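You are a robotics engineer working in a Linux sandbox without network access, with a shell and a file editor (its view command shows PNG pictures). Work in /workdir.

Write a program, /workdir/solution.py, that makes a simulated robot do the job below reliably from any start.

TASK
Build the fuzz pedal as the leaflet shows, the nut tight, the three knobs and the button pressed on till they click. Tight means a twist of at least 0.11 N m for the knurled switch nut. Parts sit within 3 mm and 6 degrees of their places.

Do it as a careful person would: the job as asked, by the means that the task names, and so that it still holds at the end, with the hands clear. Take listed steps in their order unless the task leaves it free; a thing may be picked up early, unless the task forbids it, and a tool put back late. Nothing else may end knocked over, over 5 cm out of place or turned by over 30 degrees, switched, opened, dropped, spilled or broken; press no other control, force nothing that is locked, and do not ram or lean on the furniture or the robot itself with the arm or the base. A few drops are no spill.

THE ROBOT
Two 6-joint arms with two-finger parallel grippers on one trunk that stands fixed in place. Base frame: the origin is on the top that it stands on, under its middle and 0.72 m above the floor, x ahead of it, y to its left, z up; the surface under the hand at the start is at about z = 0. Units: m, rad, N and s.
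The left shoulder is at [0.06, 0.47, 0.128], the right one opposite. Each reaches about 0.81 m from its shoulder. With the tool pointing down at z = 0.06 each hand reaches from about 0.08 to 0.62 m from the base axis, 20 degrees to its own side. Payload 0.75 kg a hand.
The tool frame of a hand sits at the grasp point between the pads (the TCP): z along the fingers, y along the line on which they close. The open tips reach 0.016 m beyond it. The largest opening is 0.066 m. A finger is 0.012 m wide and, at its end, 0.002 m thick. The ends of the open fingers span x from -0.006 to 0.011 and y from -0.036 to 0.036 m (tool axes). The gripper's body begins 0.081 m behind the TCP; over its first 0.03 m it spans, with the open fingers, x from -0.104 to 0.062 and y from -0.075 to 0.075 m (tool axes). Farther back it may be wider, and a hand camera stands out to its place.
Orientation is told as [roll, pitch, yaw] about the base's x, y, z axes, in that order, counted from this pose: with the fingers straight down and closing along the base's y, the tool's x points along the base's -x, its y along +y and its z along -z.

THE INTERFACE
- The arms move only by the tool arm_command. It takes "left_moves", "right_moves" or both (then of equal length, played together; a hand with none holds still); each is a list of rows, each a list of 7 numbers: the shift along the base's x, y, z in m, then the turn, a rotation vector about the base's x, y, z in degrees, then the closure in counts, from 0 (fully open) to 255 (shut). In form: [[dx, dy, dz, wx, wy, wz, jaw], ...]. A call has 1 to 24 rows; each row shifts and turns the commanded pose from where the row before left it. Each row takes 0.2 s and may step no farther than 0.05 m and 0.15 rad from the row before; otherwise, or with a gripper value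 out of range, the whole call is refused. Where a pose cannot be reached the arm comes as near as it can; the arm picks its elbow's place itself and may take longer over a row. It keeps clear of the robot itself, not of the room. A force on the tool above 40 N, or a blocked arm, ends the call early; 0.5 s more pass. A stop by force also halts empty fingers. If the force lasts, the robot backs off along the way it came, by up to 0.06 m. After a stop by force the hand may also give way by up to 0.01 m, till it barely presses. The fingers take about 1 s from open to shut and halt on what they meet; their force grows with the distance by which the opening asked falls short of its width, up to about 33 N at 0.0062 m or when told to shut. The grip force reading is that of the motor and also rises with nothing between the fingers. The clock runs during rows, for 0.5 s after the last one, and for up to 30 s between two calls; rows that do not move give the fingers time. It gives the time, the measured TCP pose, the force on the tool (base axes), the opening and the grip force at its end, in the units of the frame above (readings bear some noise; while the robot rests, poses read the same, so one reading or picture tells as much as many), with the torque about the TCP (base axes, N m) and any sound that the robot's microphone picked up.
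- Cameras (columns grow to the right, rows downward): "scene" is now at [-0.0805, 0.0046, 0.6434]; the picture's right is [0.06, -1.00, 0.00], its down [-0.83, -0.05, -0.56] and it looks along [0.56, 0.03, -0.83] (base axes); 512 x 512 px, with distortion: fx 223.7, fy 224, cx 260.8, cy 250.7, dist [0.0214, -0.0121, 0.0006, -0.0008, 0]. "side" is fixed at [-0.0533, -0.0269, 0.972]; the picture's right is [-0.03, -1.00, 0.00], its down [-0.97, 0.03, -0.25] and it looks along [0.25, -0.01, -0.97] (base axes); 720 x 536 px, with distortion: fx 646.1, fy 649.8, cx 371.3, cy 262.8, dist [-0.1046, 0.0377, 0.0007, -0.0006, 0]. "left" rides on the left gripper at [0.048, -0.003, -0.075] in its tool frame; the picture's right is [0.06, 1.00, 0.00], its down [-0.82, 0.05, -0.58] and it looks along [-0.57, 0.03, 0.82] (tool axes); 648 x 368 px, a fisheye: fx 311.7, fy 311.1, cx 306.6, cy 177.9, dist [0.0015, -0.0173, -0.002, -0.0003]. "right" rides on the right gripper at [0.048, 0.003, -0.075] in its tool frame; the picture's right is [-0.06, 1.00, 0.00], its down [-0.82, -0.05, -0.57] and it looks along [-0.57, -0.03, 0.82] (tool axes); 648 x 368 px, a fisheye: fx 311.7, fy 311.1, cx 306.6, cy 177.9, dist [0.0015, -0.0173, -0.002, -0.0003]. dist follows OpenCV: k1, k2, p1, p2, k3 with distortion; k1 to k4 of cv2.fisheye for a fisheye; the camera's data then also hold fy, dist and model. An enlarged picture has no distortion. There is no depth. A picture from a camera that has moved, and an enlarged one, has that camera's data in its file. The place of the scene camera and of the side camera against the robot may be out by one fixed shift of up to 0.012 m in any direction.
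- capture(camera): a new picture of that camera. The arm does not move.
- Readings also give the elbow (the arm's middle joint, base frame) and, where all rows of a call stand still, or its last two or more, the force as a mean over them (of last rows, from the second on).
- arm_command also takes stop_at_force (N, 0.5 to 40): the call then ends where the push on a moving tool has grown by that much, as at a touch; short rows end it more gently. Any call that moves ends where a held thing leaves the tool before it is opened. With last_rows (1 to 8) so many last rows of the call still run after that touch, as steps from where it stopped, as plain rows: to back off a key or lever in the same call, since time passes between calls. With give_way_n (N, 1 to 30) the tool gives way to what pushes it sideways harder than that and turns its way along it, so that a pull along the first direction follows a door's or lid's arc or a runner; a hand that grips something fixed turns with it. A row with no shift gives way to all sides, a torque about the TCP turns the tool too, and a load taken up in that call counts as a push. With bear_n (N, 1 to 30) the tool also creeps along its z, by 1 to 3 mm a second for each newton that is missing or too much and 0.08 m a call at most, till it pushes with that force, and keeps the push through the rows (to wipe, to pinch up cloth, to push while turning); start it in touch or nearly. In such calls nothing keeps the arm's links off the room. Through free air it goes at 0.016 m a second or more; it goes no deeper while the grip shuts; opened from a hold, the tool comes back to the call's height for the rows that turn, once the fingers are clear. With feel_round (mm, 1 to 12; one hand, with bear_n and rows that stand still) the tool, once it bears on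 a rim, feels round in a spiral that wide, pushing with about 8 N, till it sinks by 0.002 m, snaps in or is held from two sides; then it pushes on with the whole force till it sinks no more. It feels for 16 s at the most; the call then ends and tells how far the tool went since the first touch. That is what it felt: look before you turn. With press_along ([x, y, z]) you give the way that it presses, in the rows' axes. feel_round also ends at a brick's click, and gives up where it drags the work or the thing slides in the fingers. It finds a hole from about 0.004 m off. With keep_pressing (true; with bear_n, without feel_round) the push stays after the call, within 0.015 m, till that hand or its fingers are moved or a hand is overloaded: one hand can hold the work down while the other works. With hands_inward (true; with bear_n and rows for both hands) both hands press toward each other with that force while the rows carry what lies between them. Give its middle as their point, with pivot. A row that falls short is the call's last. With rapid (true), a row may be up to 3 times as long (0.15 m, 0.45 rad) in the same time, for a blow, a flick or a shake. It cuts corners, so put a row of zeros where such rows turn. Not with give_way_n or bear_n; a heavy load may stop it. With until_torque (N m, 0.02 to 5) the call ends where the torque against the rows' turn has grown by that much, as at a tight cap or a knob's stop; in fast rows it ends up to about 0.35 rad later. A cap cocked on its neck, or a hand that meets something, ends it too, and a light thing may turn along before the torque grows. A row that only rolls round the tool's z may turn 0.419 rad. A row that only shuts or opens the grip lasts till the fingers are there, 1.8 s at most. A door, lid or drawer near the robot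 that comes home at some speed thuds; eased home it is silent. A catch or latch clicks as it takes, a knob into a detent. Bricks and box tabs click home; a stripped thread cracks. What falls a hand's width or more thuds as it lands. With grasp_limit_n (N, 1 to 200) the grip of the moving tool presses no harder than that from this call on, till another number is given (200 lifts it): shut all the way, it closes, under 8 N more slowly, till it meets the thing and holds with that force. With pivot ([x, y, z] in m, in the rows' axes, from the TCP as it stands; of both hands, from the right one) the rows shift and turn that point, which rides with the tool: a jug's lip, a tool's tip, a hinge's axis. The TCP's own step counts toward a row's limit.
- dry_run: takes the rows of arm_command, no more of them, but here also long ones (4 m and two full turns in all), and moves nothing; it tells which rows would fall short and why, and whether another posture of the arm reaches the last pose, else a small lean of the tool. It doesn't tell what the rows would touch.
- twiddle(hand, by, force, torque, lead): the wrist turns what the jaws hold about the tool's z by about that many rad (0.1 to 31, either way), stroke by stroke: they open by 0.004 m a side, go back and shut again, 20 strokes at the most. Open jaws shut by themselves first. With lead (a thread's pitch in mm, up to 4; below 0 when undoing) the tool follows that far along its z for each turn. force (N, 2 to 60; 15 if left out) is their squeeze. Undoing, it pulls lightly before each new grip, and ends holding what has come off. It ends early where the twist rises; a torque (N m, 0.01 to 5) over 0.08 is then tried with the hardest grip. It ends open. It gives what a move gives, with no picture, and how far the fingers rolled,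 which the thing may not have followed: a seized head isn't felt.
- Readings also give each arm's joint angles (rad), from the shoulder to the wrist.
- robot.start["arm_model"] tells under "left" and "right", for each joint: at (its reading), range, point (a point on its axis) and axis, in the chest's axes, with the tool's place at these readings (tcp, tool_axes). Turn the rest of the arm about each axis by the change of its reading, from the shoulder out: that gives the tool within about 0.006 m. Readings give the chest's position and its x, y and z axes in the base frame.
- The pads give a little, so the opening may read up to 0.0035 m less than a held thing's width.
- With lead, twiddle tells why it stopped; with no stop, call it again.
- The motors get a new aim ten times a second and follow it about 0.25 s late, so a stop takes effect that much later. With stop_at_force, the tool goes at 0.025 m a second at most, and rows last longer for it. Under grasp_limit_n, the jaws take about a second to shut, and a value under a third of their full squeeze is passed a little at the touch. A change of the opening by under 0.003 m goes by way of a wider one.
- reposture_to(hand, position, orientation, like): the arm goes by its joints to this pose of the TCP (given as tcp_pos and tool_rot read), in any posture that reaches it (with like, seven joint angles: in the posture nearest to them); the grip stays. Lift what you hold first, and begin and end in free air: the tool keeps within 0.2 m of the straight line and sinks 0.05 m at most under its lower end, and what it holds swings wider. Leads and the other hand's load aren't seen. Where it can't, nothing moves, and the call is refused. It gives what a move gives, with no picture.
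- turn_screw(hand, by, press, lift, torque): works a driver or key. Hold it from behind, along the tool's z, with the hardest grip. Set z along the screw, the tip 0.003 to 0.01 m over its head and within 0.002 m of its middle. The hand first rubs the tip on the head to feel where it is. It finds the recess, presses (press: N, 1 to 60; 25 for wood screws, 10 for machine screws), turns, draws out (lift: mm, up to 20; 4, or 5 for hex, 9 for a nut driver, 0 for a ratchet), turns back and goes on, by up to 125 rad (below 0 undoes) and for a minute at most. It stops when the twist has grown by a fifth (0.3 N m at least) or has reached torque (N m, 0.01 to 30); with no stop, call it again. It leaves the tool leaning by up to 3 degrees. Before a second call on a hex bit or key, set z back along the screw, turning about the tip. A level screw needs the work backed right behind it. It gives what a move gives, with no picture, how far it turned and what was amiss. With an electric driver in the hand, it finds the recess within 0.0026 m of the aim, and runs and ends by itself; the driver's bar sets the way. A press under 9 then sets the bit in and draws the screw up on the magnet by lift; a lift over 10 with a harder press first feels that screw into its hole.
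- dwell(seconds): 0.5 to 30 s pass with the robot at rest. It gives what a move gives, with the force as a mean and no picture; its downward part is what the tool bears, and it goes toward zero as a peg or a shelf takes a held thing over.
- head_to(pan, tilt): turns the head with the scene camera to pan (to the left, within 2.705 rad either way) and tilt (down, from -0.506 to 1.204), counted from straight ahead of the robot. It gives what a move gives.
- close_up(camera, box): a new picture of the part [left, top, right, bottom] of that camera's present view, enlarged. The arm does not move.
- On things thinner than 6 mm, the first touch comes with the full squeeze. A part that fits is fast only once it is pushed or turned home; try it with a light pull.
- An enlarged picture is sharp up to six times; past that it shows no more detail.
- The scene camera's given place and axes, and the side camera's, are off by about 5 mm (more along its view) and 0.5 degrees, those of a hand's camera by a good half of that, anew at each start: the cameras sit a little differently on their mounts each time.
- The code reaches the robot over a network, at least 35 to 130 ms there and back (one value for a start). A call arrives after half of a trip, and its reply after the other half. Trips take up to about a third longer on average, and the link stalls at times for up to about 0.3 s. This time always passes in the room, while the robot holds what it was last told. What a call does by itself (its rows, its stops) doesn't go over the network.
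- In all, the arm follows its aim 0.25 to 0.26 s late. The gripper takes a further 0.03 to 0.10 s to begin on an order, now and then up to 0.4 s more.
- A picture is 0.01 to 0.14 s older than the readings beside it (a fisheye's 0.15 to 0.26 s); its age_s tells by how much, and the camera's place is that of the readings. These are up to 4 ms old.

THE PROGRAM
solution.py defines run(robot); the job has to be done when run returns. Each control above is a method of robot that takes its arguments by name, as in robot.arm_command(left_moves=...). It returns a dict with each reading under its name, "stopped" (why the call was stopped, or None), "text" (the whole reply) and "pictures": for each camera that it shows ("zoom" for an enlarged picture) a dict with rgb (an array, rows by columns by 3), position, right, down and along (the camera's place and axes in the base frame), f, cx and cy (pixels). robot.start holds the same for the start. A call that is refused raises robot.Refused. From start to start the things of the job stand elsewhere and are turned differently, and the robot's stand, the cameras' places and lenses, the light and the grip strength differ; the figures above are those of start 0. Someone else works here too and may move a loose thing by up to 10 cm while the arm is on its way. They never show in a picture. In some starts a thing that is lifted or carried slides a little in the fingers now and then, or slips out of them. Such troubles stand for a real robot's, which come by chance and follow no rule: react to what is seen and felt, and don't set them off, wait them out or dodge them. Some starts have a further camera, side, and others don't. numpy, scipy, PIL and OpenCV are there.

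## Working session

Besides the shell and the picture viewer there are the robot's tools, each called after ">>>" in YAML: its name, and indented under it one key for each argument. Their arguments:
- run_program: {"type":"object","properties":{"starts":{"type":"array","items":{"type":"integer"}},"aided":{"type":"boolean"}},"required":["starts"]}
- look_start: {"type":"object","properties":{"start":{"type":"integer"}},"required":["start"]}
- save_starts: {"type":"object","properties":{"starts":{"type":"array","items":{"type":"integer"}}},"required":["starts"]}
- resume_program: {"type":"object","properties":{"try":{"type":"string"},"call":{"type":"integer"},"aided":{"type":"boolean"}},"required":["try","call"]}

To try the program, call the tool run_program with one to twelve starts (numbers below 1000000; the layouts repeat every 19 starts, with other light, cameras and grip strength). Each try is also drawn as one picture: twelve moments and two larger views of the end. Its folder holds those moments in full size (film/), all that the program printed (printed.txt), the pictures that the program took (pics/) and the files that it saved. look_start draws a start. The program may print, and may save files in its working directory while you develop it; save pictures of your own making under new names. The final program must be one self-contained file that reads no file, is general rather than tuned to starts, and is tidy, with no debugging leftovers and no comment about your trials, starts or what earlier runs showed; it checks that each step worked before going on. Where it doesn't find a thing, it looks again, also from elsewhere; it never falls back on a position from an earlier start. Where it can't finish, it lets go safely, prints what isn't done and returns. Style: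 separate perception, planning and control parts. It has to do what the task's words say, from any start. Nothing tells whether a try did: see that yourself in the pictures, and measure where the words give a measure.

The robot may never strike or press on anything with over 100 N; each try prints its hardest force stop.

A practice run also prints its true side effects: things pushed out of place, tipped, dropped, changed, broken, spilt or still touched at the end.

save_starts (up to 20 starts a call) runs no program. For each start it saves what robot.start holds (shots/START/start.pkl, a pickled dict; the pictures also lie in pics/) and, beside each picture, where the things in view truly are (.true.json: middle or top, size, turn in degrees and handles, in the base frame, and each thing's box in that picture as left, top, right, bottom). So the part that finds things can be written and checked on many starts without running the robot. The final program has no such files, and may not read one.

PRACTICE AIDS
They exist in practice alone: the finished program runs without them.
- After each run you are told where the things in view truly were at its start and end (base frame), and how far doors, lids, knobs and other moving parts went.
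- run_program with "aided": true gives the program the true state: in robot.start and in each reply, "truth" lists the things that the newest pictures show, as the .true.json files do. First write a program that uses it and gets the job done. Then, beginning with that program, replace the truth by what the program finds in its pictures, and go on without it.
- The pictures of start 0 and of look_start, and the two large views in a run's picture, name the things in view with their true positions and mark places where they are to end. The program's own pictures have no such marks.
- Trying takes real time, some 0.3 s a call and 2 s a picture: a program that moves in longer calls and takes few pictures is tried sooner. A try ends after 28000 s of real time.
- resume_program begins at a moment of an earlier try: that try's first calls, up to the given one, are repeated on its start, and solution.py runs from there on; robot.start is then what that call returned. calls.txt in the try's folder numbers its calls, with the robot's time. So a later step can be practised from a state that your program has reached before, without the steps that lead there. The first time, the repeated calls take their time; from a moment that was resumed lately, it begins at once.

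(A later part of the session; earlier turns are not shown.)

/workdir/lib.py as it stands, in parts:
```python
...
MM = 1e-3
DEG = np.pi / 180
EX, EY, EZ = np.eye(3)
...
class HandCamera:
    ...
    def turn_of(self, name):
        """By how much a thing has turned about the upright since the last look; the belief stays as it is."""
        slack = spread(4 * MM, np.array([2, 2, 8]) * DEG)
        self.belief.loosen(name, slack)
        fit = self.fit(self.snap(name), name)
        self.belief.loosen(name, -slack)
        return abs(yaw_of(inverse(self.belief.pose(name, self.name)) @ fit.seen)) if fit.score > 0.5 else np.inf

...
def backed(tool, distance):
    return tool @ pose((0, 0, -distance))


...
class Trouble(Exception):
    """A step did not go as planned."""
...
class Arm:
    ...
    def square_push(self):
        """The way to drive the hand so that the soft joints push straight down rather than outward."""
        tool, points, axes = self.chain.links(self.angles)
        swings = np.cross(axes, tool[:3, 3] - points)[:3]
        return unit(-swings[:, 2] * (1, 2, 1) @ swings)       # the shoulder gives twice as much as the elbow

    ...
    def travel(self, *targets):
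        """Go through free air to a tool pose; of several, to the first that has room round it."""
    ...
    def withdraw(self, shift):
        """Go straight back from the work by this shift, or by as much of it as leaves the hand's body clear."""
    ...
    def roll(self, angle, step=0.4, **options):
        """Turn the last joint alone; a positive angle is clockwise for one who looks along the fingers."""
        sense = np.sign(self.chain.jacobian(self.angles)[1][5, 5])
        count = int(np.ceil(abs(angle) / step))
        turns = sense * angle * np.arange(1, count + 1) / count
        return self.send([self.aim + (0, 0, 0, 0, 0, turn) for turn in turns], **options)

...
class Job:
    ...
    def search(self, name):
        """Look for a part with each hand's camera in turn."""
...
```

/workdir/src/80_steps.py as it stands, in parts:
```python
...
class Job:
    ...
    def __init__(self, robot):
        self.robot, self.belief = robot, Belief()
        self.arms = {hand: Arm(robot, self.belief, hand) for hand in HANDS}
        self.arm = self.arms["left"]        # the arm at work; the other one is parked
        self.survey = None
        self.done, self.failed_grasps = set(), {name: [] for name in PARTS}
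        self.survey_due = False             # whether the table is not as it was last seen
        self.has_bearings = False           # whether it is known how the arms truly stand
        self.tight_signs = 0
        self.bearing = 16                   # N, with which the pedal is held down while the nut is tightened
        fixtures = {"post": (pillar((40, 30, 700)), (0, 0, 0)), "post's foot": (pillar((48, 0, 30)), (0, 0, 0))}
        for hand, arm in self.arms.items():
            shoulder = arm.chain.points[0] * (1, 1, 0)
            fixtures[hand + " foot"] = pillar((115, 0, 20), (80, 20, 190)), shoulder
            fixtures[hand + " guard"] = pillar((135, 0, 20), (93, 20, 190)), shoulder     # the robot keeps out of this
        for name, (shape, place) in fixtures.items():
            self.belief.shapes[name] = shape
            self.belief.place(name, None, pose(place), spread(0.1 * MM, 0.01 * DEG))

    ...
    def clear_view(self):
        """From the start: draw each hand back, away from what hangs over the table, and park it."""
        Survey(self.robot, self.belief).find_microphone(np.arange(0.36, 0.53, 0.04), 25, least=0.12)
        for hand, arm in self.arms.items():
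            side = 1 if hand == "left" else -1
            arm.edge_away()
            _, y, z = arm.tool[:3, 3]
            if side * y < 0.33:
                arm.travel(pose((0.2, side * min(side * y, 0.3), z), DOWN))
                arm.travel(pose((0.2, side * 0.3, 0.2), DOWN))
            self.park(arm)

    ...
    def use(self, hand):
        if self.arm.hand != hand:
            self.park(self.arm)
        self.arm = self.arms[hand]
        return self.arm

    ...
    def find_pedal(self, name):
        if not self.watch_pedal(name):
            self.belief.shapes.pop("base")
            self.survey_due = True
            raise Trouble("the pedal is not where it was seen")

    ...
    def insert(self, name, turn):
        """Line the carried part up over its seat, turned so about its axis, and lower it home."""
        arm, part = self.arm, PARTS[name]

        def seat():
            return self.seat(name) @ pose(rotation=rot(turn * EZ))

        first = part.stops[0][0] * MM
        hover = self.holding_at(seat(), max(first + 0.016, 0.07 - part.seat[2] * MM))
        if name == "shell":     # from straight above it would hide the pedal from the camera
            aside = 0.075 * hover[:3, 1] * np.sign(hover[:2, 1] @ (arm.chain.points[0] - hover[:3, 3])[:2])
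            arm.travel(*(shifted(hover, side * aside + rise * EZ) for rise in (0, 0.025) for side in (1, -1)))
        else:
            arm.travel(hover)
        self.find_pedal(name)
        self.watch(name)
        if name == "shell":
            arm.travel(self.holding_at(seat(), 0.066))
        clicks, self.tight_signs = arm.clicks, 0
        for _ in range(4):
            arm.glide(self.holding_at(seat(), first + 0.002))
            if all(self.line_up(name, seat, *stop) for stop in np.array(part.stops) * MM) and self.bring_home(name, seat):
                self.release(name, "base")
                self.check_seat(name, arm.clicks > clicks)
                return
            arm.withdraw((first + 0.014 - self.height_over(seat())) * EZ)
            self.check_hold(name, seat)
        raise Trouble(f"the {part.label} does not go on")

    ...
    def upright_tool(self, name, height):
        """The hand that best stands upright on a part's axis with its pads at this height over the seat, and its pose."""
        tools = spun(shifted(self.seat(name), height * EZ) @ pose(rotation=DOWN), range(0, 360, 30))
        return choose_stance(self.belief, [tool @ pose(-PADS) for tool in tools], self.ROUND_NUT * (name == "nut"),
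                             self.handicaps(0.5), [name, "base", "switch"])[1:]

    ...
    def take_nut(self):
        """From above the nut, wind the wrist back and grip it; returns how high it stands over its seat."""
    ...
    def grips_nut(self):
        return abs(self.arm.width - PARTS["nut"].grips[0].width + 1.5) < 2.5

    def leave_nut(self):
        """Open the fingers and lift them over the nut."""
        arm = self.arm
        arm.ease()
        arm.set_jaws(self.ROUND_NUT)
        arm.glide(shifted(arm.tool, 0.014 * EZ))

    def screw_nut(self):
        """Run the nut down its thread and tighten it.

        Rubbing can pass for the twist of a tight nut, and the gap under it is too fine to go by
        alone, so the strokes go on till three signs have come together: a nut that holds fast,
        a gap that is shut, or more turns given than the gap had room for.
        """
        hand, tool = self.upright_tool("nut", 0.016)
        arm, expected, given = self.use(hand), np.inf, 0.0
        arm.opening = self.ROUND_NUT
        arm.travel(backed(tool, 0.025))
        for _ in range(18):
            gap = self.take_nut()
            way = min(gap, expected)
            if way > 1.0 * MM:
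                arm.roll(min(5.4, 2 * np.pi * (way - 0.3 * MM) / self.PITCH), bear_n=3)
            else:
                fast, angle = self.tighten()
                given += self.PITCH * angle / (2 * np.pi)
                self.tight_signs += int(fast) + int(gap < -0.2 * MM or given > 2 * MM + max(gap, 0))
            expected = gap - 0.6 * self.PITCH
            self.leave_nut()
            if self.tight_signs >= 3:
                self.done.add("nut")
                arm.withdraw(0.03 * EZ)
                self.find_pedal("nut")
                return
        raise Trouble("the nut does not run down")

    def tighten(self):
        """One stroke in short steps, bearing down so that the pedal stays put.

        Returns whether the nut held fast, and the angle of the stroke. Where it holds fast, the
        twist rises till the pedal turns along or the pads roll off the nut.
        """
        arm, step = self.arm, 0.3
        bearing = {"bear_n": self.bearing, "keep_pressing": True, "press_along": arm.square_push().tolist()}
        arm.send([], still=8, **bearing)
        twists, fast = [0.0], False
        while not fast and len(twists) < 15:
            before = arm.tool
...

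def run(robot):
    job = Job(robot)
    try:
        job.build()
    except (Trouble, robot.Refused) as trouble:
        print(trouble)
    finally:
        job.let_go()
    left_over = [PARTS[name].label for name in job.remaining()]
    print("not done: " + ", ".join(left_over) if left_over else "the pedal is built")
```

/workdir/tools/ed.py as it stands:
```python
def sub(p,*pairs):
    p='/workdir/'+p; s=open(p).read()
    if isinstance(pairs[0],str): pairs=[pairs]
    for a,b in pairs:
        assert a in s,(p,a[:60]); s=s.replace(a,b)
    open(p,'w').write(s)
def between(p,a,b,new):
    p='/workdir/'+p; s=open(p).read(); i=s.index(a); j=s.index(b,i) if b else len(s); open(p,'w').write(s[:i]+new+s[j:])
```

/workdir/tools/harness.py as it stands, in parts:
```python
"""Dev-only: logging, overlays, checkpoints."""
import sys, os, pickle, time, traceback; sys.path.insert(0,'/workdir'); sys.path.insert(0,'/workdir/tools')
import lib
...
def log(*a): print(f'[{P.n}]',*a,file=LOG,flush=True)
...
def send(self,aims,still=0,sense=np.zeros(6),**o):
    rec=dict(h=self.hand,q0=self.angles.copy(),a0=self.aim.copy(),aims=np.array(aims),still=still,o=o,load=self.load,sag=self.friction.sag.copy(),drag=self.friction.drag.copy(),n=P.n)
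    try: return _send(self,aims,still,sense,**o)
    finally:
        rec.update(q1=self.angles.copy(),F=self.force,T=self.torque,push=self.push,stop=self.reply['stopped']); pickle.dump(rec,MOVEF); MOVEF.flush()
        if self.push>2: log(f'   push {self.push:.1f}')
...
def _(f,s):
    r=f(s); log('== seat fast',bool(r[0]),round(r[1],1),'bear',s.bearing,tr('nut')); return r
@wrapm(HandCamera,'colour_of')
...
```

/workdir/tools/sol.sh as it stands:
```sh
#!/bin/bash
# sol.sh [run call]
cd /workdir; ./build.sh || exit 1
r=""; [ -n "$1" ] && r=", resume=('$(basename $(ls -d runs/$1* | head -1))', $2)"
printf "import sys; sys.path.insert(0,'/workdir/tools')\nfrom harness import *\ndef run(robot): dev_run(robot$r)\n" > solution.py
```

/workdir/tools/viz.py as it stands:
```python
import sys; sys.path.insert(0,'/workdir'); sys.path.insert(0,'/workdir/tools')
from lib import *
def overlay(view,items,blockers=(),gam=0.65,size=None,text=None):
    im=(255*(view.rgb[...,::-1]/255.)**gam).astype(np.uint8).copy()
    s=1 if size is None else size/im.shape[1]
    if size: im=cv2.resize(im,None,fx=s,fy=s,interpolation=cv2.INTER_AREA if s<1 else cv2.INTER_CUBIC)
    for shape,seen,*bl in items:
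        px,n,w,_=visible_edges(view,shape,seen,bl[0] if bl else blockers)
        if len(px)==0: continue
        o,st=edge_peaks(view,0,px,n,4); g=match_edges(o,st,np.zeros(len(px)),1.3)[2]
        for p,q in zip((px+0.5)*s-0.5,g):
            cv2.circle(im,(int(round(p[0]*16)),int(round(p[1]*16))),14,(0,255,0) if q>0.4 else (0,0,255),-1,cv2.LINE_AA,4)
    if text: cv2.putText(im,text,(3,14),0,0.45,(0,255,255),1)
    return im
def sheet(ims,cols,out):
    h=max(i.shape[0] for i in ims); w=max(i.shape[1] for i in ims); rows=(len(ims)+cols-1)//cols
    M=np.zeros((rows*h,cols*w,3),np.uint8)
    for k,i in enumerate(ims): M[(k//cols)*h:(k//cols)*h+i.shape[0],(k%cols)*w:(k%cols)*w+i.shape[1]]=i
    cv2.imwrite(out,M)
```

>>> run_program:
  starts: [31,12,14,17,13,10,8,27]
  aided: true

```text
start 31: the program ran to its end; ended at 72 s after 41 calls; force stops 0; side effects: none; picture: runs/039_start31/film.png
truly, at the start (base frame, m): pedal base middle [0.098, 0.104, 0.029], turned 115.0 degrees; block battery middle [0.31, -0.021, 0.009], turned -54.0 degrees; circuit board middle [0.167, -0.008, 0.017], turned 180.0 degrees; pedal shell middle [0.318, 0.334, 0.021], turned -66.0 degrees; nylon washer middle [0.16, -0.07, 0.017], turned -90.0 degrees; knurled switch nut middle [0.162, -0.27, 0.004], turned -133.0 degrees; footswitch button middle [0.307, -0.266, 0.006], turned -71.0 degrees; blue pedal knob middle [0.233, 0.034, 0.008], turned -97.0 degrees; red pedal knob middle [0.301, 0.121, 0.008], turned -46.0 degrees; cream pedal knob middle [0.198, 0.048, 0.008], turned 166.0 degrees; boom microphone middle [0.38, -0.12, 0.287], turned 90.0 degrees; pedal leaflet middle [0.504, 0.03, 0.133], turned -90.0 degrees; case board middle [0.215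, 0.29, 0.008], turned -90.0 degrees; knob board middle [0.19, -0.125, 0.008], turned -90.0 degrees; pickup leaflet middle [0.504, 0.455, 0.133], turned -90.0 degrees
truly, at the end (base frame, m): pedal base middle [0.046, 0.113, 0.029], turned 114.0 degrees; block battery middle [0.31, -0.021, 0.009], turned -54.0 degrees; circuit board middle [0.167, -0.008, 0.017], turned 180.0 degrees; pedal shell middle [0.318, 0.334, 0.021], turned -66.0 degrees; nylon washer middle [0.16, -0.07, 0.017], turned -90.0 degrees; knurled switch nut middle [0.162, -0.27, 0.004], turned -133.0 degrees; footswitch button middle [0.307, -0.266, 0.006], turned -71.0 degrees; blue pedal knob middle [0.233, 0.034, 0.008], turned -97.0 degrees; red pedal knob middle [0.301, 0.121, 0.008], turned -46.0 degrees; cream pedal knob middle [0.198, 0.048, 0.008], turned 166.0 degrees; pickup leaflet middle [0.504, 0.455, 0.133], turned -90.0 degrees; case board middle [0.215, 0.29, 0.008], turned -90.0 degrees; boom microphone middle [0.38, -0.12, 0.287], turned 90.0 degrees; knob board middle [0.19, -0.125, 0.008], turned -90.0 degrees
dev abort
calls 41 t 72 real 115

start 12: the program ran to its end; ended at 65 s after 40 calls; force stops 0; side effects: none; picture: runs/039_start12/film.png
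truly, at the start (base frame, m): pedal base middle [0.098, 0.104, 0.029], turned 115.0 degrees; block battery middle [0.31, -0.021, 0.009], turned -54.0 degrees; circuit board middle [0.167, -0.008, 0.017], turned 180.0 degrees; pedal shell middle [0.318, 0.334, 0.021], turned -66.0 degrees; nylon washer middle [0.16, -0.07, 0.017], turned -90.0 degrees; knurled switch nut middle [0.161, -0.27, 0.004], turned -133.0 degrees; footswitch button middle [0.307, -0.266, 0.006], turned -71.0 degrees; blue pedal knob middle [0.233, 0.034, 0.008], turned -97.0 degrees; red pedal knob middle [0.301, 0.121, 0.008], turned -46.0 degrees; cream pedal knob middle [0.198, 0.048, 0.008], turned 165.0 degrees; boom microphone middle [0.38, -0.12, 0.287], turned 90.0 degrees; pedal leaflet middle [0.504, 0.03, 0.133], turned -90.0 degrees; case board middle [0.215, 0.289, 0.008], turned -90.0 degrees; knob board middle [0.19, -0.125, 0.008], turned -90.0 degrees; pickup leaflet middle [0.504, 0.455, 0.133], turned -90.0 degrees
truly, at the end (base frame, m): pedal base middle [0.098, 0.104, 0.029], turned 115.0 degrees; block battery middle [0.31, -0.021, 0.009], turned -54.0 degrees; circuit board middle [0.167, -0.008, 0.017], turned 180.0 degrees; pedal shell middle [0.318, 0.334, 0.021], turned -66.0 degrees; nylon washer middle [0.16, -0.07, 0.017], turned -90.0 degrees; knurled switch nut middle [0.161, -0.27, 0.004], turned -133.0 degrees; footswitch button middle [0.307, -0.266, 0.006], turned -71.0 degrees; blue pedal knob middle [0.233, 0.034, 0.008], turned -97.0 degrees; red pedal knob middle [0.301, 0.121, 0.008], turned -46.0 degrees; cream pedal knob middle [0.198, 0.048, 0.008], turned 165.0 degrees; pickup leaflet middle [0.504, 0.455, 0.133], turned -90.0 degrees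; case board middle [0.215, 0.289, 0.008], turned -90.0 degrees; boom microphone middle [0.38, -0.12, 0.287], turned 90.0 degrees; knob board middle [0.19, -0.125, 0.008], turned -90.0 degrees
dev abort
calls 40 t 65 real 103

start 14: the program ran to its end; ended at 56 s after 38 calls; force stops 0; side effects: none; picture: runs/039_start14/film.png
truly, at the start (base frame, m): pedal base middle [0.14, 0.016, 0.029], turned 93.0 degrees; block battery middle [0.351, 0.147, 0.009], turned -118.0 degrees; circuit board middle [0.325, -0.066, 0.017], turned -62.0 degrees; pedal shell middle [0.132, 0.202, 0.022], turned -23.0 degrees; nylon washer middle [0.15, -0.12, 0.017], turned -86.0 degrees; knurled switch nut middle [0.292, -0.214, 0.004], turned 29.0 degrees; footswitch button middle [0.141, -0.191, 0.014], turned 42.0 degrees; blue pedal knob middle [0.086, -0.053, 0.008], turned -82.0 degrees; red pedal knob middle [0.223, 0.099, 0.008], turned 120.0 degrees; cream pedal knob middle [0.114, -0.288, 0.008], turned 163.0 degrees; boom microphone middle [0.38, -0.17, 0.287], turned 90.0 degrees; pedal leaflet middle [0.504, -0.02, 0.133], turned -90.0 degrees; case board middle [0.205, 0.23, 0.008], turned -90.0 degrees; knob board middle [0.183, -0.173, 0.008], turned -86.0 degrees; pickup leaflet middle [0.504, 0.405, 0.133], turned -90.0 degrees
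truly, at the end (base frame, m): pedal base middle [0.14, 0.016, 0.029], turned 93.0 degrees; block battery middle [0.351, 0.147, 0.009], turned -118.0 degrees; circuit board middle [0.325, -0.066, 0.017], turned -62.0 degrees; pedal shell middle [0.132, 0.202, 0.022], turned -23.0 degrees; nylon washer middle [0.15, -0.12, 0.017], turned -86.0 degrees; knurled switch nut middle [0.292, -0.214, 0.004], turned 29.0 degrees; footswitch button middle [0.141, -0.191, 0.014], turned 42.0 degrees; blue pedal knob middle [0.086, -0.053, 0.008], turned -82.0 degrees; red pedal knob middle [0.223, 0.099, 0.008], turned 120.0 degrees; cream pedal knob middle [0.114, -0.288, 0.008], turned 163.0 degrees; pickup leaflet middle [0.504, 0.405, 0.133], turned -90.0 degrees; case board middle [0.205, 0.23, 0.008], turned -90.0 degrees; boom microphone middle [0.38, -0.17, 0.287], turned 90.0 degrees; knob board middle [0.183, -0.173, 0.008], turned -86.0 degrees
dev abort
calls 38 t 56 real 103

start 17: the program ran to its end; ended at 57 s after 38 calls; force stops 0; side effects: none; picture: runs/039_start17/film.png
truly, at the start (base frame, m): pedal base middle [0.155, -0.031, 0.029], turned 171.0 degrees; block battery middle [0.295, -0.105, 0.009], turned 177.0 degrees; circuit board middle [0.28, 0.096, 0.028], turned 77.0 degrees; pedal shell middle [0.118, 0.24, 0.021], turned 7.0 degrees; nylon washer middle [0.16, -0.17, 0.017], turned -90.0 degrees; knurled switch nut middle [0.236, 0.022, 0.004], turned -139.0 degrees; footswitch button middle [0.361, -0.12, 0.006], turned 121.0 degrees; blue pedal knob middle [0.171, -0.303, 0.016], turned 24.0 degrees; red pedal knob middle [0.371, -0.236, 0.008], turned 15.0 degrees; cream pedal knob middle [0.105,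 -0.27, 0.008], turned 28.0 degrees; boom microphone middle [0.38, -0.22, 0.287], turned 90.0 degrees; pedal leaflet middle [0.504, -0.07, 0.133], turned -90.0 degrees; case board middle [0.211, 0.179, 0.008], turned -89.0 degrees; knob board middle [0.19, -0.225, 0.008], turned -90.0 degrees; pickup leaflet middle [0.504, 0.355, 0.133], turned -90.0 degrees
truly, at the end (base frame, m): pedal base middle [0.155, -0.031, 0.029], turned 171.0 degrees; block battery middle [0.295, -0.105, 0.009], turned 177.0 degrees; circuit board middle [0.28, 0.096, 0.028], turned 77.0 degrees; pedal shell middle [0.118, 0.24, 0.021], turned 7.0 degrees; nylon washer middle [0.16, -0.17, 0.017], turned -90.0 degrees; knurled switch nut middle [0.236, 0.022, 0.004], turned -139.0 degrees; footswitch button middle [0.361, -0.12, 0.006], turned 121.0 degrees; blue pedal knob middle [0.171, -0.303, 0.016], turned 24.0 degrees; red pedal knob middle [0.371, -0.236, 0.008], turned 15.0 degrees; cream pedal knob middle [0.105, -0.27, 0.008], turned 28.0 degrees; boom microphone middle [0.38, -0.22, 0.287], turned 90.0 degrees; pickup leaflet middle [0.504, 0.355, 0.133], turned -90.0 degrees; knob board middle [0.19, -0.225, 0.008], turned -90.0 degrees; case board middle [0.211, 0.179, 0.008], turned -89.0 degrees; pedal leaflet middle [0.504, -0.07, 0.133], turned -90.0 degrees
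dev abort
calls 38 t 57 real 103

start 13: the program ran to its end; ended at 69 s after 42 calls; force stops 0; side effects: none; picture: runs/039_start13/film.png
truly, at the start (base frame, m): pedal base middle [0.389, -0.106, 0.029], turned -169.0 degrees; block battery middle [0.093, 0.039, 0.009], turned 11.0 degrees; circuit board middle [0.333, 0.199, 0.025], turned 100.0 degrees; pedal shell middle [0.2, 0.36, 0.022], turned 178.0 degrees; nylon washer middle [0.21, -0.07, 0.017], turned -90.0 degrees; knurled switch nut middle [0.309, 0.077, 0.004], turned -133.0 degrees; footswitch button middle [0.073, 0.099, 0.006], turned -158.0 degrees; blue pedal knob middle [0.123, 0.161, 0.008], turned 29.0 degrees; red pedal knob middle [0.3, -0.258, 0.008], turned -31.0 degrees; cream pedal knob middle [0.256, 0.078, 0.008], turned 91.0 degrees; boom microphone middle [0.43, -0.12, 0.287], turned 90.0 degrees; pedal leaflet middle [0.554, 0.03, 0.133], turned -90.0 degrees; knob board middle [0.24, -0.125, 0.008], turned -90.0 degrees; case board middle [0.255, 0.28, 0.008], turned -90.0 degrees
truly, at the end (base frame, m): pedal base middle [0.389, -0.106, 0.029], turned -169.0 degrees; block battery middle [0.093, 0.039, 0.009], turned 11.0 degrees; circuit board middle [0.333, 0.199, 0.025], turned 100.0 degrees; pedal shell middle [0.2, 0.36, 0.022], turned 178.0 degrees; nylon washer middle [0.21, -0.07, 0.017], turned -90.0 degrees; knurled switch nut middle [0.309, 0.077, 0.004], turned -133.0 degrees; footswitch button middle [0.073, 0.099, 0.006], turned -158.0 degrees; blue pedal knob middle [0.123, 0.161, 0.008], turned 29.0 degrees; red pedal knob middle [0.3, -0.258, 0.008], turned -31.0 degrees; cream pedal knob middle [0.256, 0.078, 0.008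], turned 91.0 degrees; case board middle [0.255, 0.28, 0.008], turned -90.0 degrees; pickup leaflet middle [0.554, 0.455, 0.133], turned -90.0 degrees; boom microphone middle [0.43, -0.12, 0.287], turned 90.0 degrees; knob board middle [0.24, -0.125, 0.008], turned -90.0 degrees
dev abort
calls 42 t 68 real 102

start 10: the program ran to its end; ended at 65 s after 40 calls; force stops 0; side effects: none; picture: runs/039_start10/film.png
truly, at the start (base frame, m): pedal base middle [0.317, 0.095, 0.029], turned 97.0 degrees; block battery middle [0.199, 0.125, 0.009], turned -19.0 degrees; circuit board middle [0.459, 0.234, 0.021], turned -79.0 degrees; pedal shell middle [0.297, 0.379, 0.022], turned 82.0 degrees; nylon washer middle [0.26, -0.07, 0.017], turned -90.0 degrees; knurled switch nut middle [0.144, 0.002, 0.004], turned -174.0 degrees; footswitch button middle [0.356, 0.023, 0.006], turned -26.0 degrees; blue pedal knob middle [0.087, -0.142, 0.008], turned -48.0 degrees; red pedal knob middle [0.332, -0.268, 0.008], turned -45.0 degrees; cream pedal knob middle [0.474, -0.16, 0.008], turned -25.0 degrees; boom microphone middle [0.48, -0.12, 0.287], turned 90.0 degrees; knob board middle [0.29, -0.125, 0.008], turned -90.0 degrees; case board middle [0.333, 0.31, 0.008], turned -79.0 degrees; pedal leaflet middle [0.604, 0.03, 0.133], turned -90.0 degrees; pickup leaflet middle [0.604, 0.455, 0.133], turned -90.0 degrees
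truly, at the end (base frame, m): pedal base middle [0.317, 0.095, 0.029], turned 97.0 degrees; block battery middle [0.199, 0.125, 0.009], turned -19.0 degrees; circuit board middle [0.459, 0.234, 0.021], turned -79.0 degrees; pedal shell middle [0.297, 0.379, 0.022], turned 82.0 degrees; nylon washer middle [0.26, -0.07, 0.017], turned -90.0 degrees; knurled switch nut middle [0.144, 0.002, 0.004], turned -174.0 degrees; footswitch button middle [0.356, 0.023, 0.006], turned -26.0 degrees; blue pedal knob middle [0.087, -0.142, 0.008], turned -48.0 degrees; red pedal knob middle [0.332, -0.268, 0.008], turned -45.0 degrees; cream pedal knob middle [0.474, -0.16, 0.008], turned -25.0 degrees; case board middle [0.333, 0.31, 0.008], turned -79.0 degrees; pickup leaflet middle [0.604, 0.455, 0.133], turned -90.0 degrees; knob board middle [0.29, -0.125, 0.008], turned -90.0 degrees; boom microphone middle [0.48, -0.12, 0.287], turned 90.0 degrees
dev abort
calls 40 t 65 real 113

start 8: the program ran to its end; ended at 58 s after 40 calls; force stops 0; side effects: none; picture: runs/039_start8/film.png
truly, at the start (base frame, m): pedal base middle [0.314, 0.055, 0.029], turned -152.0 degrees; block battery middle [0.104, 0.095, 0.009], turned -155.0 degrees; circuit board middle [0.192, 0.108, 0.017], turned 180.0 degrees; pedal shell middle [0.273, 0.261, 0.022], turned 115.0 degrees; nylon washer middle [0.26, -0.07, 0.017], turned -90.0 degrees; knurled switch nut middle [0.228, 0.017, 0.004], turned 165.0 degrees; footswitch button middle [0.213, -0.254, 0.006], turned -122.0 degrees; blue pedal knob middle [0.327, -0.137, 0.016], turned 60.0 degrees; red pedal knob middle [0.457, -0.082, 0.008], turned -104.0 degrees; cream pedal knob middle [0.403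, 0.027, 0.008], turned -77.0 degrees; boom microphone middle [0.48, -0.12, 0.287], turned 90.0 degrees; knob board middle [0.29, -0.125, 0.008], turned -90.0 degrees; case board middle [0.358, 0.251, 0.008], turned -103.0 degrees; pedal leaflet middle [0.604, 0.03, 0.133], turned -90.0 degrees; pickup leaflet middle [0.604, 0.455, 0.133], turned -90.0 degrees
truly, at the end (base frame, m): pedal base middle [0.314, 0.055, 0.029], turned -152.0 degrees; block battery middle [0.104, 0.095, 0.009], turned -155.0 degrees; circuit board middle [0.192, 0.108, 0.017], turned 180.0 degrees; pedal shell middle [0.273, 0.261, 0.022], turned 115.0 degrees; nylon washer middle [0.26, -0.07, 0.017], turned -90.0 degrees; knurled switch nut middle [0.228, 0.017, 0.004], turned 165.0 degrees; footswitch button middle [0.213, -0.254, 0.006], turned -122.0 degrees; blue pedal knob middle [0.327, -0.137, 0.016], turned 60.0 degrees; red pedal knob middle [0.457, -0.082, 0.008], turned -104.0 degrees; cream pedal knob middle [0.403, 0.027, 0.008], turned -77.0 degrees; case board middle [0.358, 0.251, 0.008], turned -103.0 degrees; pickup leaflet middle [0.604, 0.455, 0.133], turned -90.0 degrees; knob board middle [0.29, -0.125, 0.008], turned -90.0 degrees; boom microphone middle [0.48, -0.12, 0.287], turned 90.0 degrees
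dev abort
calls 40 t 58 real 104

start 27: the program ran to its end; ended at 56 s after 39 calls; force stops 0; side effects: none; picture: runs/039_start27/film.png
truly, at the start (base frame, m): pedal base middle [0.314, 0.055, 0.029], turned -152.0 degrees; block battery middle [0.104, 0.095, 0.009], turned -155.0 degrees; circuit board middle [0.192, 0.108, 0.017], turned 180.0 degrees; pedal shell middle [0.273, 0.262, 0.022], turned 115.0 degrees; nylon washer middle [0.26, -0.07, 0.017], turned -90.0 degrees; knurled switch nut middle [0.228, 0.017, 0.004], turned 165.0 degrees; footswitch button middle [0.213, -0.254, 0.006], turned -121.0 degrees; blue pedal knob middle [0.327, -0.137, 0.016], turned 60.0 degrees; red pedal knob middle [0.457, -0.082, 0.008], turned -104.0 degrees; cream pedal knob middle [0.403, 0.027, 0.008], turned -77.0 degrees; boom microphone middle [0.48, -0.12, 0.287], turned 90.0 degrees; case board middle [0.358, 0.251, 0.008], turned -103.0 degrees; knob board middle [0.29, -0.125, 0.008], turned -90.0 degrees; pedal leaflet middle [0.604, 0.03, 0.133], turned -90.0 degrees
truly, at the end (base frame, m): pedal base middle [0.314, 0.055, 0.029], turned -152.0 degrees; block battery middle [0.104, 0.095, 0.009], turned -155.0 degrees; circuit board middle [0.192, 0.108, 0.017], turned 180.0 degrees; pedal shell middle [0.273, 0.262, 0.022], turned 115.0 degrees; nylon washer middle [0.26, -0.07, 0.017], turned -90.0 degrees; knurled switch nut middle [0.228, 0.017, 0.004], turned 165.0 degrees; footswitch button middle [0.213, -0.254, 0.006], turned -121.0 degrees; blue pedal knob middle [0.327, -0.137, 0.016], turned 60.0 degrees; red pedal knob middle [0.457, -0.082, 0.008], turned -104.0 degrees; cream pedal knob middle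 [0.403, 0.027, 0.008], turned -77.0 degrees; case board middle [0.358, 0.251, 0.008], turned -103.0 degrees; pickup leaflet middle [0.604, 0.455, 0.133], turned -90.0 degrees; knob board middle [0.29, -0.125, 0.008], turned -90.0 degrees; boom microphone middle [0.48, -0.12, 0.287], turned 90.0 degrees
dev abort
calls 39 t 56 real 92
```

```bash
cd /workdir; for d in runs/039*; do echo $d; grep -aE " mic |survey|!!|recognise [a-z]|fit (base|board|batt|shell)" $d/log.txt | grep -v "17[0-9]\.[0-9]* *\] sd" | sed -E 's/ +/ /g; s/\[ /[/g; s/ \]/]/g'| cut -c1-150; done | grep -v ">> recog" | head -90
```

```text
runs/039_start10
[3] mic 0.18 median 0.13 [450. 139.] true [0.48, -0.12, 0.287] 1.9s
[21] mic 0.30 median 0.09 [492. -124.] true [0.48, -0.12, 0.287] 2.2s
[21] survey base [-1 -2 0] battery [-4 -1 -1] board [5 2 -4] shell [3 6 -8] washer [-2 -5 0] nut [-3 -3 0] red [1 -9 0] cream [3 -7 0] blue [-5 -5 0] 
[24] fit base 0.82 334 chi 0 f402 innov [1.1 -4.6 0.2 -1.4 0. -2.2] sd [18.7 19.6 11.6 2.6 2.9 4.8] 1.5s
[28] fit base 0.72 295 chi 2 f384 innov [0.2 0.6 -1.9 2. -1.4 0.3] sd [15.4 14.9 15.5 2.4 2.8 3.3] 0.3s
[37] survey base [-2 -2 0] battery [-6 -1 -1] board [2 1 -4] shell [1 5 -8] washer [-3 -5 0] nut [-4 -3 0] red [-1 -9 0] cream [1 -7 0] blue [-6 -5 0]
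runs/039_start12
[3] mic 0.34 median 0.13 [388. -124.] true [0.38, -0.12, 0.287] 2.4s
[21] mic 0.34 median 0.11 [390. -124.] true [0.38, -0.12, 0.287] 2.5s
[21] survey base [3 -2 0] battery [3 -2 -1] board [3 -2 0] shell [8 2 -7] washer [3 -2 0] nut [4 -2 0] red [3 -3 0] cream [7 -2 -1] blue [3 -2 0] butt
[24] fit base 0.85 355 chi 6 f381 innov [-6.9 -11. -0.7 -4.7 1.5 -5.9] sd [18.8 17.7 10.2 2.5 3. 4.8] 0.9s
[28] fit board 0.77 255 chi 2 f575 innov [-11.9 -15.7 -1.1 -0.6 1.7 1.4] sd [15.9 16.1 11.7 8.5 8.3 4.8] 0.4s
[37] survey base [-8 -4 0] battery [-12 -1 -1] board [-9 -1 -1] shell [-9 -3 -7] washer [-9 -2 0] nut [-9 -1 0] red [-12 -4 0] cream [-7 -2 -1] blue [
runs/039_start13
[3] mic 0.28 median 0.13 [454. -115.] true [0.43, -0.12, 0.287] 2.0s
[21] mic 0.34 median 0.12 [455. -118.] true [0.43, -0.12, 0.287] 2.3s
[21] survey base [21 5 0] battery [20 9 -1] board [27 8 -4] shell [27 11 -4] washer [19 8 0] nut [22 7 0] red [18 6 0] cream [22 8 0] blue [23 10 0] b
[24] fit board 0.77 253 chi 4 f480 innov [-17.5 34.2 6.1 1.7 4.3 -1.3] sd [18.5 19.9 10.6 8.4 8.4 4.8] 0.4s
[29] fit base 0.77 320 chi 2 f395 innov [7.8 -6.9 1.8 1.5 0.6 4.1] sd [17.4 18.4 13.3 3. 2.5 4.8] 0.5s
[39] survey base [-1 9 0] battery [5 10 -1] board [3 0 -2] shell [12 8 -4] washer [3 10 0] nut [4 7 0] red [-1 11 0] cream [5 8 0] blue [8 9 0] button
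runs/039_start14
[3] mic 0.30 median 0.12 [389. -184.] true [0.38, -0.17, 0.287] 1.8s
[19] mic 0.29 median 0.11 [387. -183.] true [0.38, -0.17, 0.287] 2.3s
[19] survey base [-3 -9 0] battery [-2 -6 -1] board [-2 -10 0] shell [-1 -6 -4] washer [-3 -12 0] nut [-1 -12 0] red [-4 -8 0] cream [-1 -19 -1] blue 
[22] fit base 0.86 350 chi 2 f411 innov [21.5 -16.7 1. -1.5 -2.2 -0.5] sd [18.5 18.4 11.8 2.5 3. 4.7] 3.1s
[26] fit base 0.82 332 chi 1 f394 innov [5.4 0.7 0.4 -0.8 -0.2 2.4] sd [15.3 15.8 11.5 2.3 2.8 3.4] 0.7s
[35] survey base [1 0 0] battery [-1 1 -1] board [0 -3 0] shell [0 1 -4] washer [-1 -5 0] nut [2 -5 0] red [-2 -1 0] cream [3 -13 -2] blue [-2 -4 0] b
runs/039_start17
[3] mic 0.32 median 0.13 [392. -234.] true [0.38, -0.22, 0.287] 2.2s
[19] mic 0.28 median 0.11 [394. -236.] true [0.38, -0.22, 0.287] 2.3s
[19] survey base [-1 -13 0] battery [1 -13 -1] board [3 -10 -7] shell [-4 -11 -3] washer [1 -14 0] nut [-1 -12 0] red [3 -13 0] cream [1 -16 0] blue [
[22] fit base 0.77 323 chi 1 f428 innov [1.3 -13. -3.5 -0.6 -0.6 2.9] sd [17.3 17.5 14.5 2.9 2.7 4.7] 2.3s
[26] fit base 0.82 346 chi 4 f583 innov [18.8 -18.1 3.8 -2.8 -3.1 -3.5] sd [15.5 15.7 10.7 2.8 2.3 3.] 0.5s
[35] survey base [-2 -3 0] battery [1 -6 -1] board [3 -2 -7] shell [-4 -4 -3] washer [0 -6 0] nut [-1 -5 0] red [3 -5 0] cream [1 -8 0] blue [5 -12 -8
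runs/039_start27
[3] mic 0.32 median 0.14 [495. -110.] true [0.48, -0.12, 0.287] 1.9s
[20] mic 0.30 median 0.11 [501. -111.] true [0.48, -0.12, 0.287] 2.2s
[20] survey base [8 12 0] battery [7 12 -1] board [6 12 0] shell [9 15 -4] washer [8 10 0] nut [8 11 0] red [11 11 0] cream [9 12 0] blue [9 10 0] but
[23] fit base 0.81 342 chi 3 f451 innov [19.2 16.2 2.7 1.9 -0.4 3.3] sd [19.6 18.9 12. 3. 2.5 4.7] 0.5s
[27] fit base 0.76 307 chi 8 f353 innov [-8. -2.6 4.1 2.9 2.9 -1.3] sd [14.9 15. 14.9 2.7 2.6 3.3] 1.0s
[36] survey base [-3 4 0] battery [-1 7 -1] board [-3 6 0] shell [0 9 -4] washer [-2 6 0] nut [-2 6 0] red [-2 6 0] cream [-2 7 0] blue [-2 6 0] butto
runs/039_start31
[3] mic 0.31 median 0.13 [406. -126.] true [0.38, -0.12, 0.287] 1.9s
[21] mic 0.32 median 0.11 [406. -125.] true [0.38, -0.12, 0.287] 2.7s
[21] survey base [7 1 0] battery [12 -1 -1] board [9 -1 0] shell [13 9 -3] washer [10 -3 0] nut [10 -8 0] red [12 2 0] cream [14 1 -1] blue [11 0 0] b
[24] fit base 0.80 329 chi 35 f390 innov [25.5 34. -5. -5.1 1.4 -7.] sd [18.8 17.7 10.1 2.5 3. 4.8] 0.5s
[28] fit board 0.69 230 chi 2 f540 innov [-19.4 -12.6 -1. -1. 1.9 1.1] sd [17.3 17.4 11.8 8.5 8.3 4.8] 0.5s
[38] survey base [-6 -4 0] battery [-12 3 -1] board [-8 5 -1] shell [-12 8 -3] washer [-11 1 0] nut [-11 -2 0] red [-12 4 0] cream [-9 4 -1] blue [-12
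runs/039_start8
[3] mic 0.26 median 0.13 [506. -127.] true [0.48, -0.12, 0.287] 1.3s
[21] mic 0.31 median 0.10 [508. -128.] true [0.48, -0.12, 0.287] 2.0s
[21] survey base [12 1 0] battery [7 3 -1] board [7 2 0] shell [14 9 -4] washer [9 -3 0] nut [9 0 0] red [15 -4 0] cream [14 -1 0] blue [11 -5 0] butt
[24] fit base 0.84 358 chi 3 f431 innov [17.1 5.5 2. 2.6 -0.2 4.] sd [19.6 18.8 12.2 3. 2.6 4.7] 2.3s
[28] fit base 0.78 314 chi 7 f364 innov [-8.8 -0. 4.2 2.9 2.6 -1.3] sd [14.9 15. 14.9 2.7 2.6 3.3] 1.0s
[37] survey base [-5 5 0] battery [-5 9 -1] board [-6 7 0] shell [1 13 -3] washer [-5 3 0] nut [-5 5 0] red [-3 3 0] cream [-3 5 0] blue [-5 3 0] butt
```

```bash
cd /workdir; sed -i 's/25, least=0.12)/25, least=0.21)/' src/80_steps.py; for r in 037_start36 037_start31 037_start33 037_start34 037_start32; do echo $r; grep -aE " roll |take_nut [-0-9]|== seat fast|turn of" runs/$r/log.txt | awk '/take_nut/{printf "\n gap %s: ", $4} / roll /{ if ($3>0) printf "%s(%d,b%d) ", $5,$7,$9} /turn of/{printf "T%s ",$5} /seat fast/{printf " => %s",$5}'; echo; done
```

```text
037_start36

 gap 5.36: 0.02(103,b176) 
 gap 4.71: 0.01(154,b176) 
 gap 3.98: 0.04(206,b176) 
 gap 2.96: 0.11(255,b176) 
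 gap 2.03: 0.1(314,b176) 
 gap 1.35: 0.08(4,b176) 
 gap 0.54: 0.15(353,b176) 0.12(337,b176) 0.12(319,b176) 0.12(303,b176) 0.2(285,b176) 0.18(268,b176) T0.3 0.17(251,b176) 0.28(235,b176) T0.6 0.26(218,b176) T0.9 0.25(202,b175) T1.3 0.33(186,b175) T1.4 0.34(168,b175)  => True
 gap 0.0: 0.13(141,b175) 0.16(124,b175) 0.21(107,b175) T0.9 0.31(90,b175) T1.4 0.29(74,b174) T1.7 0.32(56,b174)  => True
 gap -0.35: 0.22(38,b174) 0.35(21,b174) T0.7 0.2(3,b174) T1.0 0.38(347,b174) T1.2 0.38(331,b173)  => True
037_start31

 gap 5.4: 0.11(147,b124) 
 gap 4.68: 0.12(200,b125) 
 gap 3.79: 0.07(250,b124) 
 gap 3.01: 0.1(307,b125) 
 gap 2.22: 0.16(357,b125) 
 gap 1.27: 0.06(54,b126) 
 gap 0.8: 0.16(35,b127) 0.25(18,b127) T0.6 0.23(1,b127) T0.5 0.23(343,b127) T0.4 0.15(326,b127) T0.2 0.24(306,b127) T0.5 0.4(290,b127)  => True
 gap 0.13: 0.31(275,b127) 0.35(259,b127)  => True
 gap -0.11: 0.18(238,b128) 0.23(221,b128) T0.8 0.26(204,b128) T0.8 0.26(187,b128) T0.9 0.29(170,b128) T0.8 0.29(152,b128) T1.1 0.36(135,b128)  => True
037_start33

 gap 5.55: 0.01(59,b117) 
 gap 4.83: 0.04(109,b117) 
 gap 3.91: 0.05(165,b118) 
 gap 3.23: -0.02(217,b117) 
 gap 2.35: 0.04(275,b116) 
 gap 1.46: 0.03(325,b116) 
 gap 0.53: 0.2(316,b116) 0.16(299,b116) 0.26(283,b116) T1.6 0.14(266,b116) T1.6 0.22(248,b116) 0.21(231,b116) T1.9 0.22(214,b116) T2.2 0.18(197,b116) T2.4 0.22(181,b115) T2.6 0.16(164,b115) T2.7 0.14(147,b115) 0.18(129,b115) 0.16(112,b115) 0.14(95,b115)  => False
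 gap -0.1: 0.12(67,b115) 0.08(50,b115) 0.13(33,b115) 0.17(15,b115) 0.24(359,b115) T1.6 0.27(342,b115) T1.7 0.49(326,b115)  => True
 gap 1.32: 0.29(322,b115) 0.28(308,b114) T1.1 0.36(291,b114)  => True
 gap 1.36: 0.29(287,b114) 0.29(280,b114) T1.2 0.35(269,b114)  => True
037_start34

 gap 5.48: -0.09(206,b-61) 
 gap 4.9: 0.1(267,b-61) 
 gap 3.97: -0.02(318,b-62) 
 gap 3.13: 0.02(16,b-62) 
 gap 2.27: -0.07(66,b-62) 
 gap 1.39: -0.02(124,b-62) 
 gap 1.02: 0.08(105,b-63) 0.12(81,b-63) 0.1(61,b-63) 0.15(43,b-63) 0.13(26,b-63) 0.13(8,b-63) 0.18(353,b-64) 0.1(335,b-64) 0.14(319,b-64) 0.21(302,b-64) 0.29(283,b-64) T4.9 0.26(265,b-64) T5.3 0.21(248,b-64) T5.6 0.31(232,b-65) T6.1  => False
 gap -0.12: 0.21(206,b-65) 0.26(190,b-65) T1.5 0.22(173,b-65) T1.9 0.19(156,b-65) T2.6 0.32(141,b-66)  => True
 gap -0.31: 0.12(135,b-67) 0.17(121,b-67) 0.23(109,b-67) T1.4 0.15(104,b-67)  => False
 gap -0.48: 0.15(101,b-67) 0.23(91,b-67) T1.4 0.22(91,b-68)  => False
037_start32

 gap 5.68: 0.01(144,b88) 
 gap 4.8: 0.05(199,b87) 
 gap 3.97: 0.0(248,b88) 
 gap 3.24: 0.04(305,b89) 
 gap 2.48: 0.05(356,b88) 
 gap 1.57: 0.05(54,b88) 
 gap 0.66: 0.12(25,b89) 0.18(8,b89) 0.11(350,b89) 0.1(333,b89) 0.16(316,b89) 0.14(298,b89) 0.13(281,b89) 0.14(263,b89) 0.12(246,b89) 0.09(229,b89) 0.08(212,b89) 0.06(195,b89) 0.1(178,b89) 0.11(160,b89)  => False
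 gap -0.67: 0.07(134,b89) 0.05(116,b89) 0.04(99,b89) 0.08(81,b89) 0.12(64,b89) 0.11(47,b89) 0.32(32,b88) T1.1 0.27(18,b88) T1.5 0.29(6,b88) T1.5 0.12(5,b88) T1.4 0.32(4,b88) T1.8 0.22(4,b88) T1.9 0.4(3,b88)  => True
 gap 0.19: 0.28(0,b87) -0.02(354,b86)  => True
```

```bash
cd /workdir; cat > tools/nut.py <<'E'
import sys,glob,re,numpy as np
for d in sorted(sum([glob.glob(f'/workdir/runs/{r}*') for r in sys.argv[1:]],[])):
    try: L=open(d+'/log.txt',errors='ignore').read().split('\n')
    except Exception: continue
    given=true=0; last=None; tot=[]; out=[]; st=None
    for l in L:
        m=re.search(r'<< take_nut (\S+)',l)
        if m: tot.append(float(m[1])+given/360); st=(given,true); gap=float(m[1])
        m=re.search(r' roll (\S+) Tz (\S+) nut (\S+)',l)
        if m:
            a,y=float(m[1])*57.3,float(m[3])
            if a>0:
                given+=a
                if last is not None: true+=(last-y+25)%360-25
            last=y
        m=re.search(r'== seat fast (\S+)',l)
        if m: out.append(f'{true:.0f}(+{true-st[1]:.0f}/{given-st[0]:.0f}{m[1][0]} g{gap:.1f})')
    if out: print(d[-11:],'tot',np.round(tot[:6],1),*out)
E
python3 tools/nut.py 02 03
```

```text
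032_start10 tot [5.7 5.7 5.8 5.6 5.9 5.8] 2086(+243/241F g0.5) 2212(+126/120T g0.1) 2233(+21/34T g-0.6)
/032_start7 tot [5.5 5.7 5.2 5.8 5.8 5.7] 2074(+226/241F g0.8)
033_start12 tot [5.6 5.7 5.7 5.8 5.9 5.9] 2055(+216/206T g0.7) 2164(+109/103T g0.1) 2195(+31/34T g-0.4)
033_start14 tot [5.6 5.7 5.8 5.7 6.  5.8] 0(+0/241F g0.7) 0(+0/103T g-0.0) 0(+0/17F g-0.5) 0(+0/17F g-0.5)
033_start15 tot [5.8 5.8 5.9 5.7 5.8 5.7] 2079(+232/241F g0.8) 2222(+143/172T g-0.1) 2273(+51/86T g-0.2)
033_start16 tot [5.3 5.2 5.7 5.5 5.4 5.4] 1824(+33/34F g-0.0) 1823(+-1/17F g-0.1) 1822(+-1/17F g0.1) 1822(+0/17F g0.7) 1820(+-2/17F g0.4) 1819(+-1/17F g0.5) 1819(+0/17F g0.3) 1816(+-3/17F g0.5) 1813(+-3/17F g0.4) 1811(+-2/17F g-0.0)
/033_start7 tot [5.7 5.5 5.3 5.4 5.3 5.4] 2055(+241/241F g0.3) 2245(+190/189T g-0.2) 2267(+22/52T g0.7) 2268(+1/17F g0.4) 2269(+1/17F g0.3) 2272(+3/17F g0.5) 2273(+1/17T g0.5)
035_start11 tot [5.9 5.7 5.7 5.7 5.7 5.8] 2095(+251/241F g0.6) 2188(+93/86T g0.1) 2238(+50/69T g-0.4)
035_start16 tot [5.6 5.6 5.6 5.6 5.5 5.4] 2066(+232/241F g0.4) 2212(+146/172F g-0.6) 2212(+0/34F g-1.0) 2212(+0/34F g-0.7)
035_start17 tot [5.9 5.9 5.9 5.9 5.8 5.9] 2162(+76/86T g0.3) 2187(+25/52T g0.0) 2210(+23/52T g0.4)
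035_start18 tot [5.6 5.7 5.6 5.8 5.7 5.9] 2059(+227/223F g0.7) 2102(+43/52F g0.2) 2182(+80/103T g-0.5) 2202(+20/34T g-0.6)
037_start31 tot [5.4 5.5 5.5 5.6 5.7 5.6] 1962(+124/120T g0.8) 1991(+29/34T g0.1) 2113(+122/120T g-0.1)
037_start32 tot [5.7 5.7 5.7 5.8 5.9 5.9] 2090(+253/241F g0.7) 2247(+157/223T g-0.7) 2255(+8/34T g0.2)
037_start33 tot [5.6 5.7 5.6 5.8 5.8 5.8] 2069(+230/241F g0.5) 2198(+129/120T g-0.1) 2233(+35/52T g1.3) 2254(+21/52T g1.4)
037_start34 tot [5.5 5.8 5.7 5.7 5.7 5.7] 2082(+252/241F g1.0) 2172(+90/86T g-0.1) 2208(+36/69F g-0.3) 2221(+13/52F g-0.5)
037_start36 tot [5.4 5.6 5.7 5.5 5.5 5.6] 2045(+195/206T g0.5) 2155(+110/103T g0.0) 2239(+84/86T g-0.3)
```

```bash
cd /workdir; cat > /tmp/e.py <<'E'
import sys; sys.path.insert(0,'/workdir/tools')
from ed import *
between('src/80_steps.py','    def screw_nut(self):','def run(robot):','''    def screw_nut(self):
        """Run the nut down its thread and tighten it.

        Rubbing can pass for the twist of a tight nut, and the gap under it is too fine to go by
        alone. So it counts as tight only when it has been given more turns than the gap had room
        for and has then held fast in three strokes running, or has been given far more.
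        """
        hand, tool = self.upright_tool("nut", 0.016)
        arm = self.use(hand)
        arm.opening = self.ROUND_NUT
        arm.travel(backed(tool, 0.025))
        for _ in range(20):
            gap = self.take_nut()
            if gap > 1.5 * MM or not self.nut_ways:
                self.nut_ways = [*self.nut_ways[-2:], gap]
            way = np.median(self.nut_ways)
            if way > 1.0 * MM:
                angle = min(5.4, 2 * np.pi * (way - 0.3 * MM) / self.PITCH)
                arm.roll(angle, bear_n=3)
            else:
                angle = self.tighten()
            self.nut_ways = [way - self.PITCH * angle / (2 * np.pi) for way in self.nut_ways]
            self.short_strokes = self.short_strokes + 1 if angle < 1.6 else 0
            self.leave_nut()
            if np.median(self.nut_ways) < (-0.6 if self.short_strokes >= 3 else -1.6) * MM:
                self.done.add("nut")
                arm.withdraw(0.03 * EZ)
                self.find_pedal("nut")
                return
        raise Trouble("the nut does not run down")

    def tighten(self):
        """One stroke in short steps, bearing down so that the pedal stays put; returns its angle.

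        It ends early where the twist stays high, the pads roll off the nut or the pedal turns along.
        """
        arm, step = self.arm, 0.3
        bearing = {"bear_n": self.bearing, "keep_pressing": True, "press_along": arm.square_push().tolist()}
        arm.send([], still=8, **bearing)
        twists = [0.0]
        while len(twists) < 15:
            before = arm.tool
            stopped = arm.roll(step, 0.06, **bearing)
            twists.append(arm.torque[2])
            walked = len(twists) > 2 and np.hypot(*(arm.tool - before)[:2, 3]) > 2 * MM
            lasting = np.mean(twists[-2:])
            if stopped or walked or not self.grips_nut() or lasting > 0.34:
                break
            if lasting > 0.15 and arm.camera.turn_of("shell") > 8 * DEG:
                self.bearing = min(self.bearing + 4, 28)
                break
        if self.grips_nut():
            arm.send([], still=3, bear_n=2, press_along=bearing["press_along"])
        return step * (len(twists) - 1)


''')
sub('src/80_steps.py',
('''        self.tight_signs = 0
''','''        self.nut_ways = []                  # the last estimates of how far the nut has still to go down
        self.short_strokes = 0              # how many strokes running have found the nut fast
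'''),
('clicks, self.tight_signs = arm.clicks, 0','clicks, self.nut_ways = arm.clicks, []'))
sub('tools/harness.py',("log('== seat fast',bool(r[0]),round(r[1],1),'bear'","log('== seat fast',r<1.6,round(r,1),'way',round(np.median(s.nut_ways)*1000,2),'bear'"))
E
python3 /tmp/e.py && tools/sol.sh
```

```text
(no output)
```

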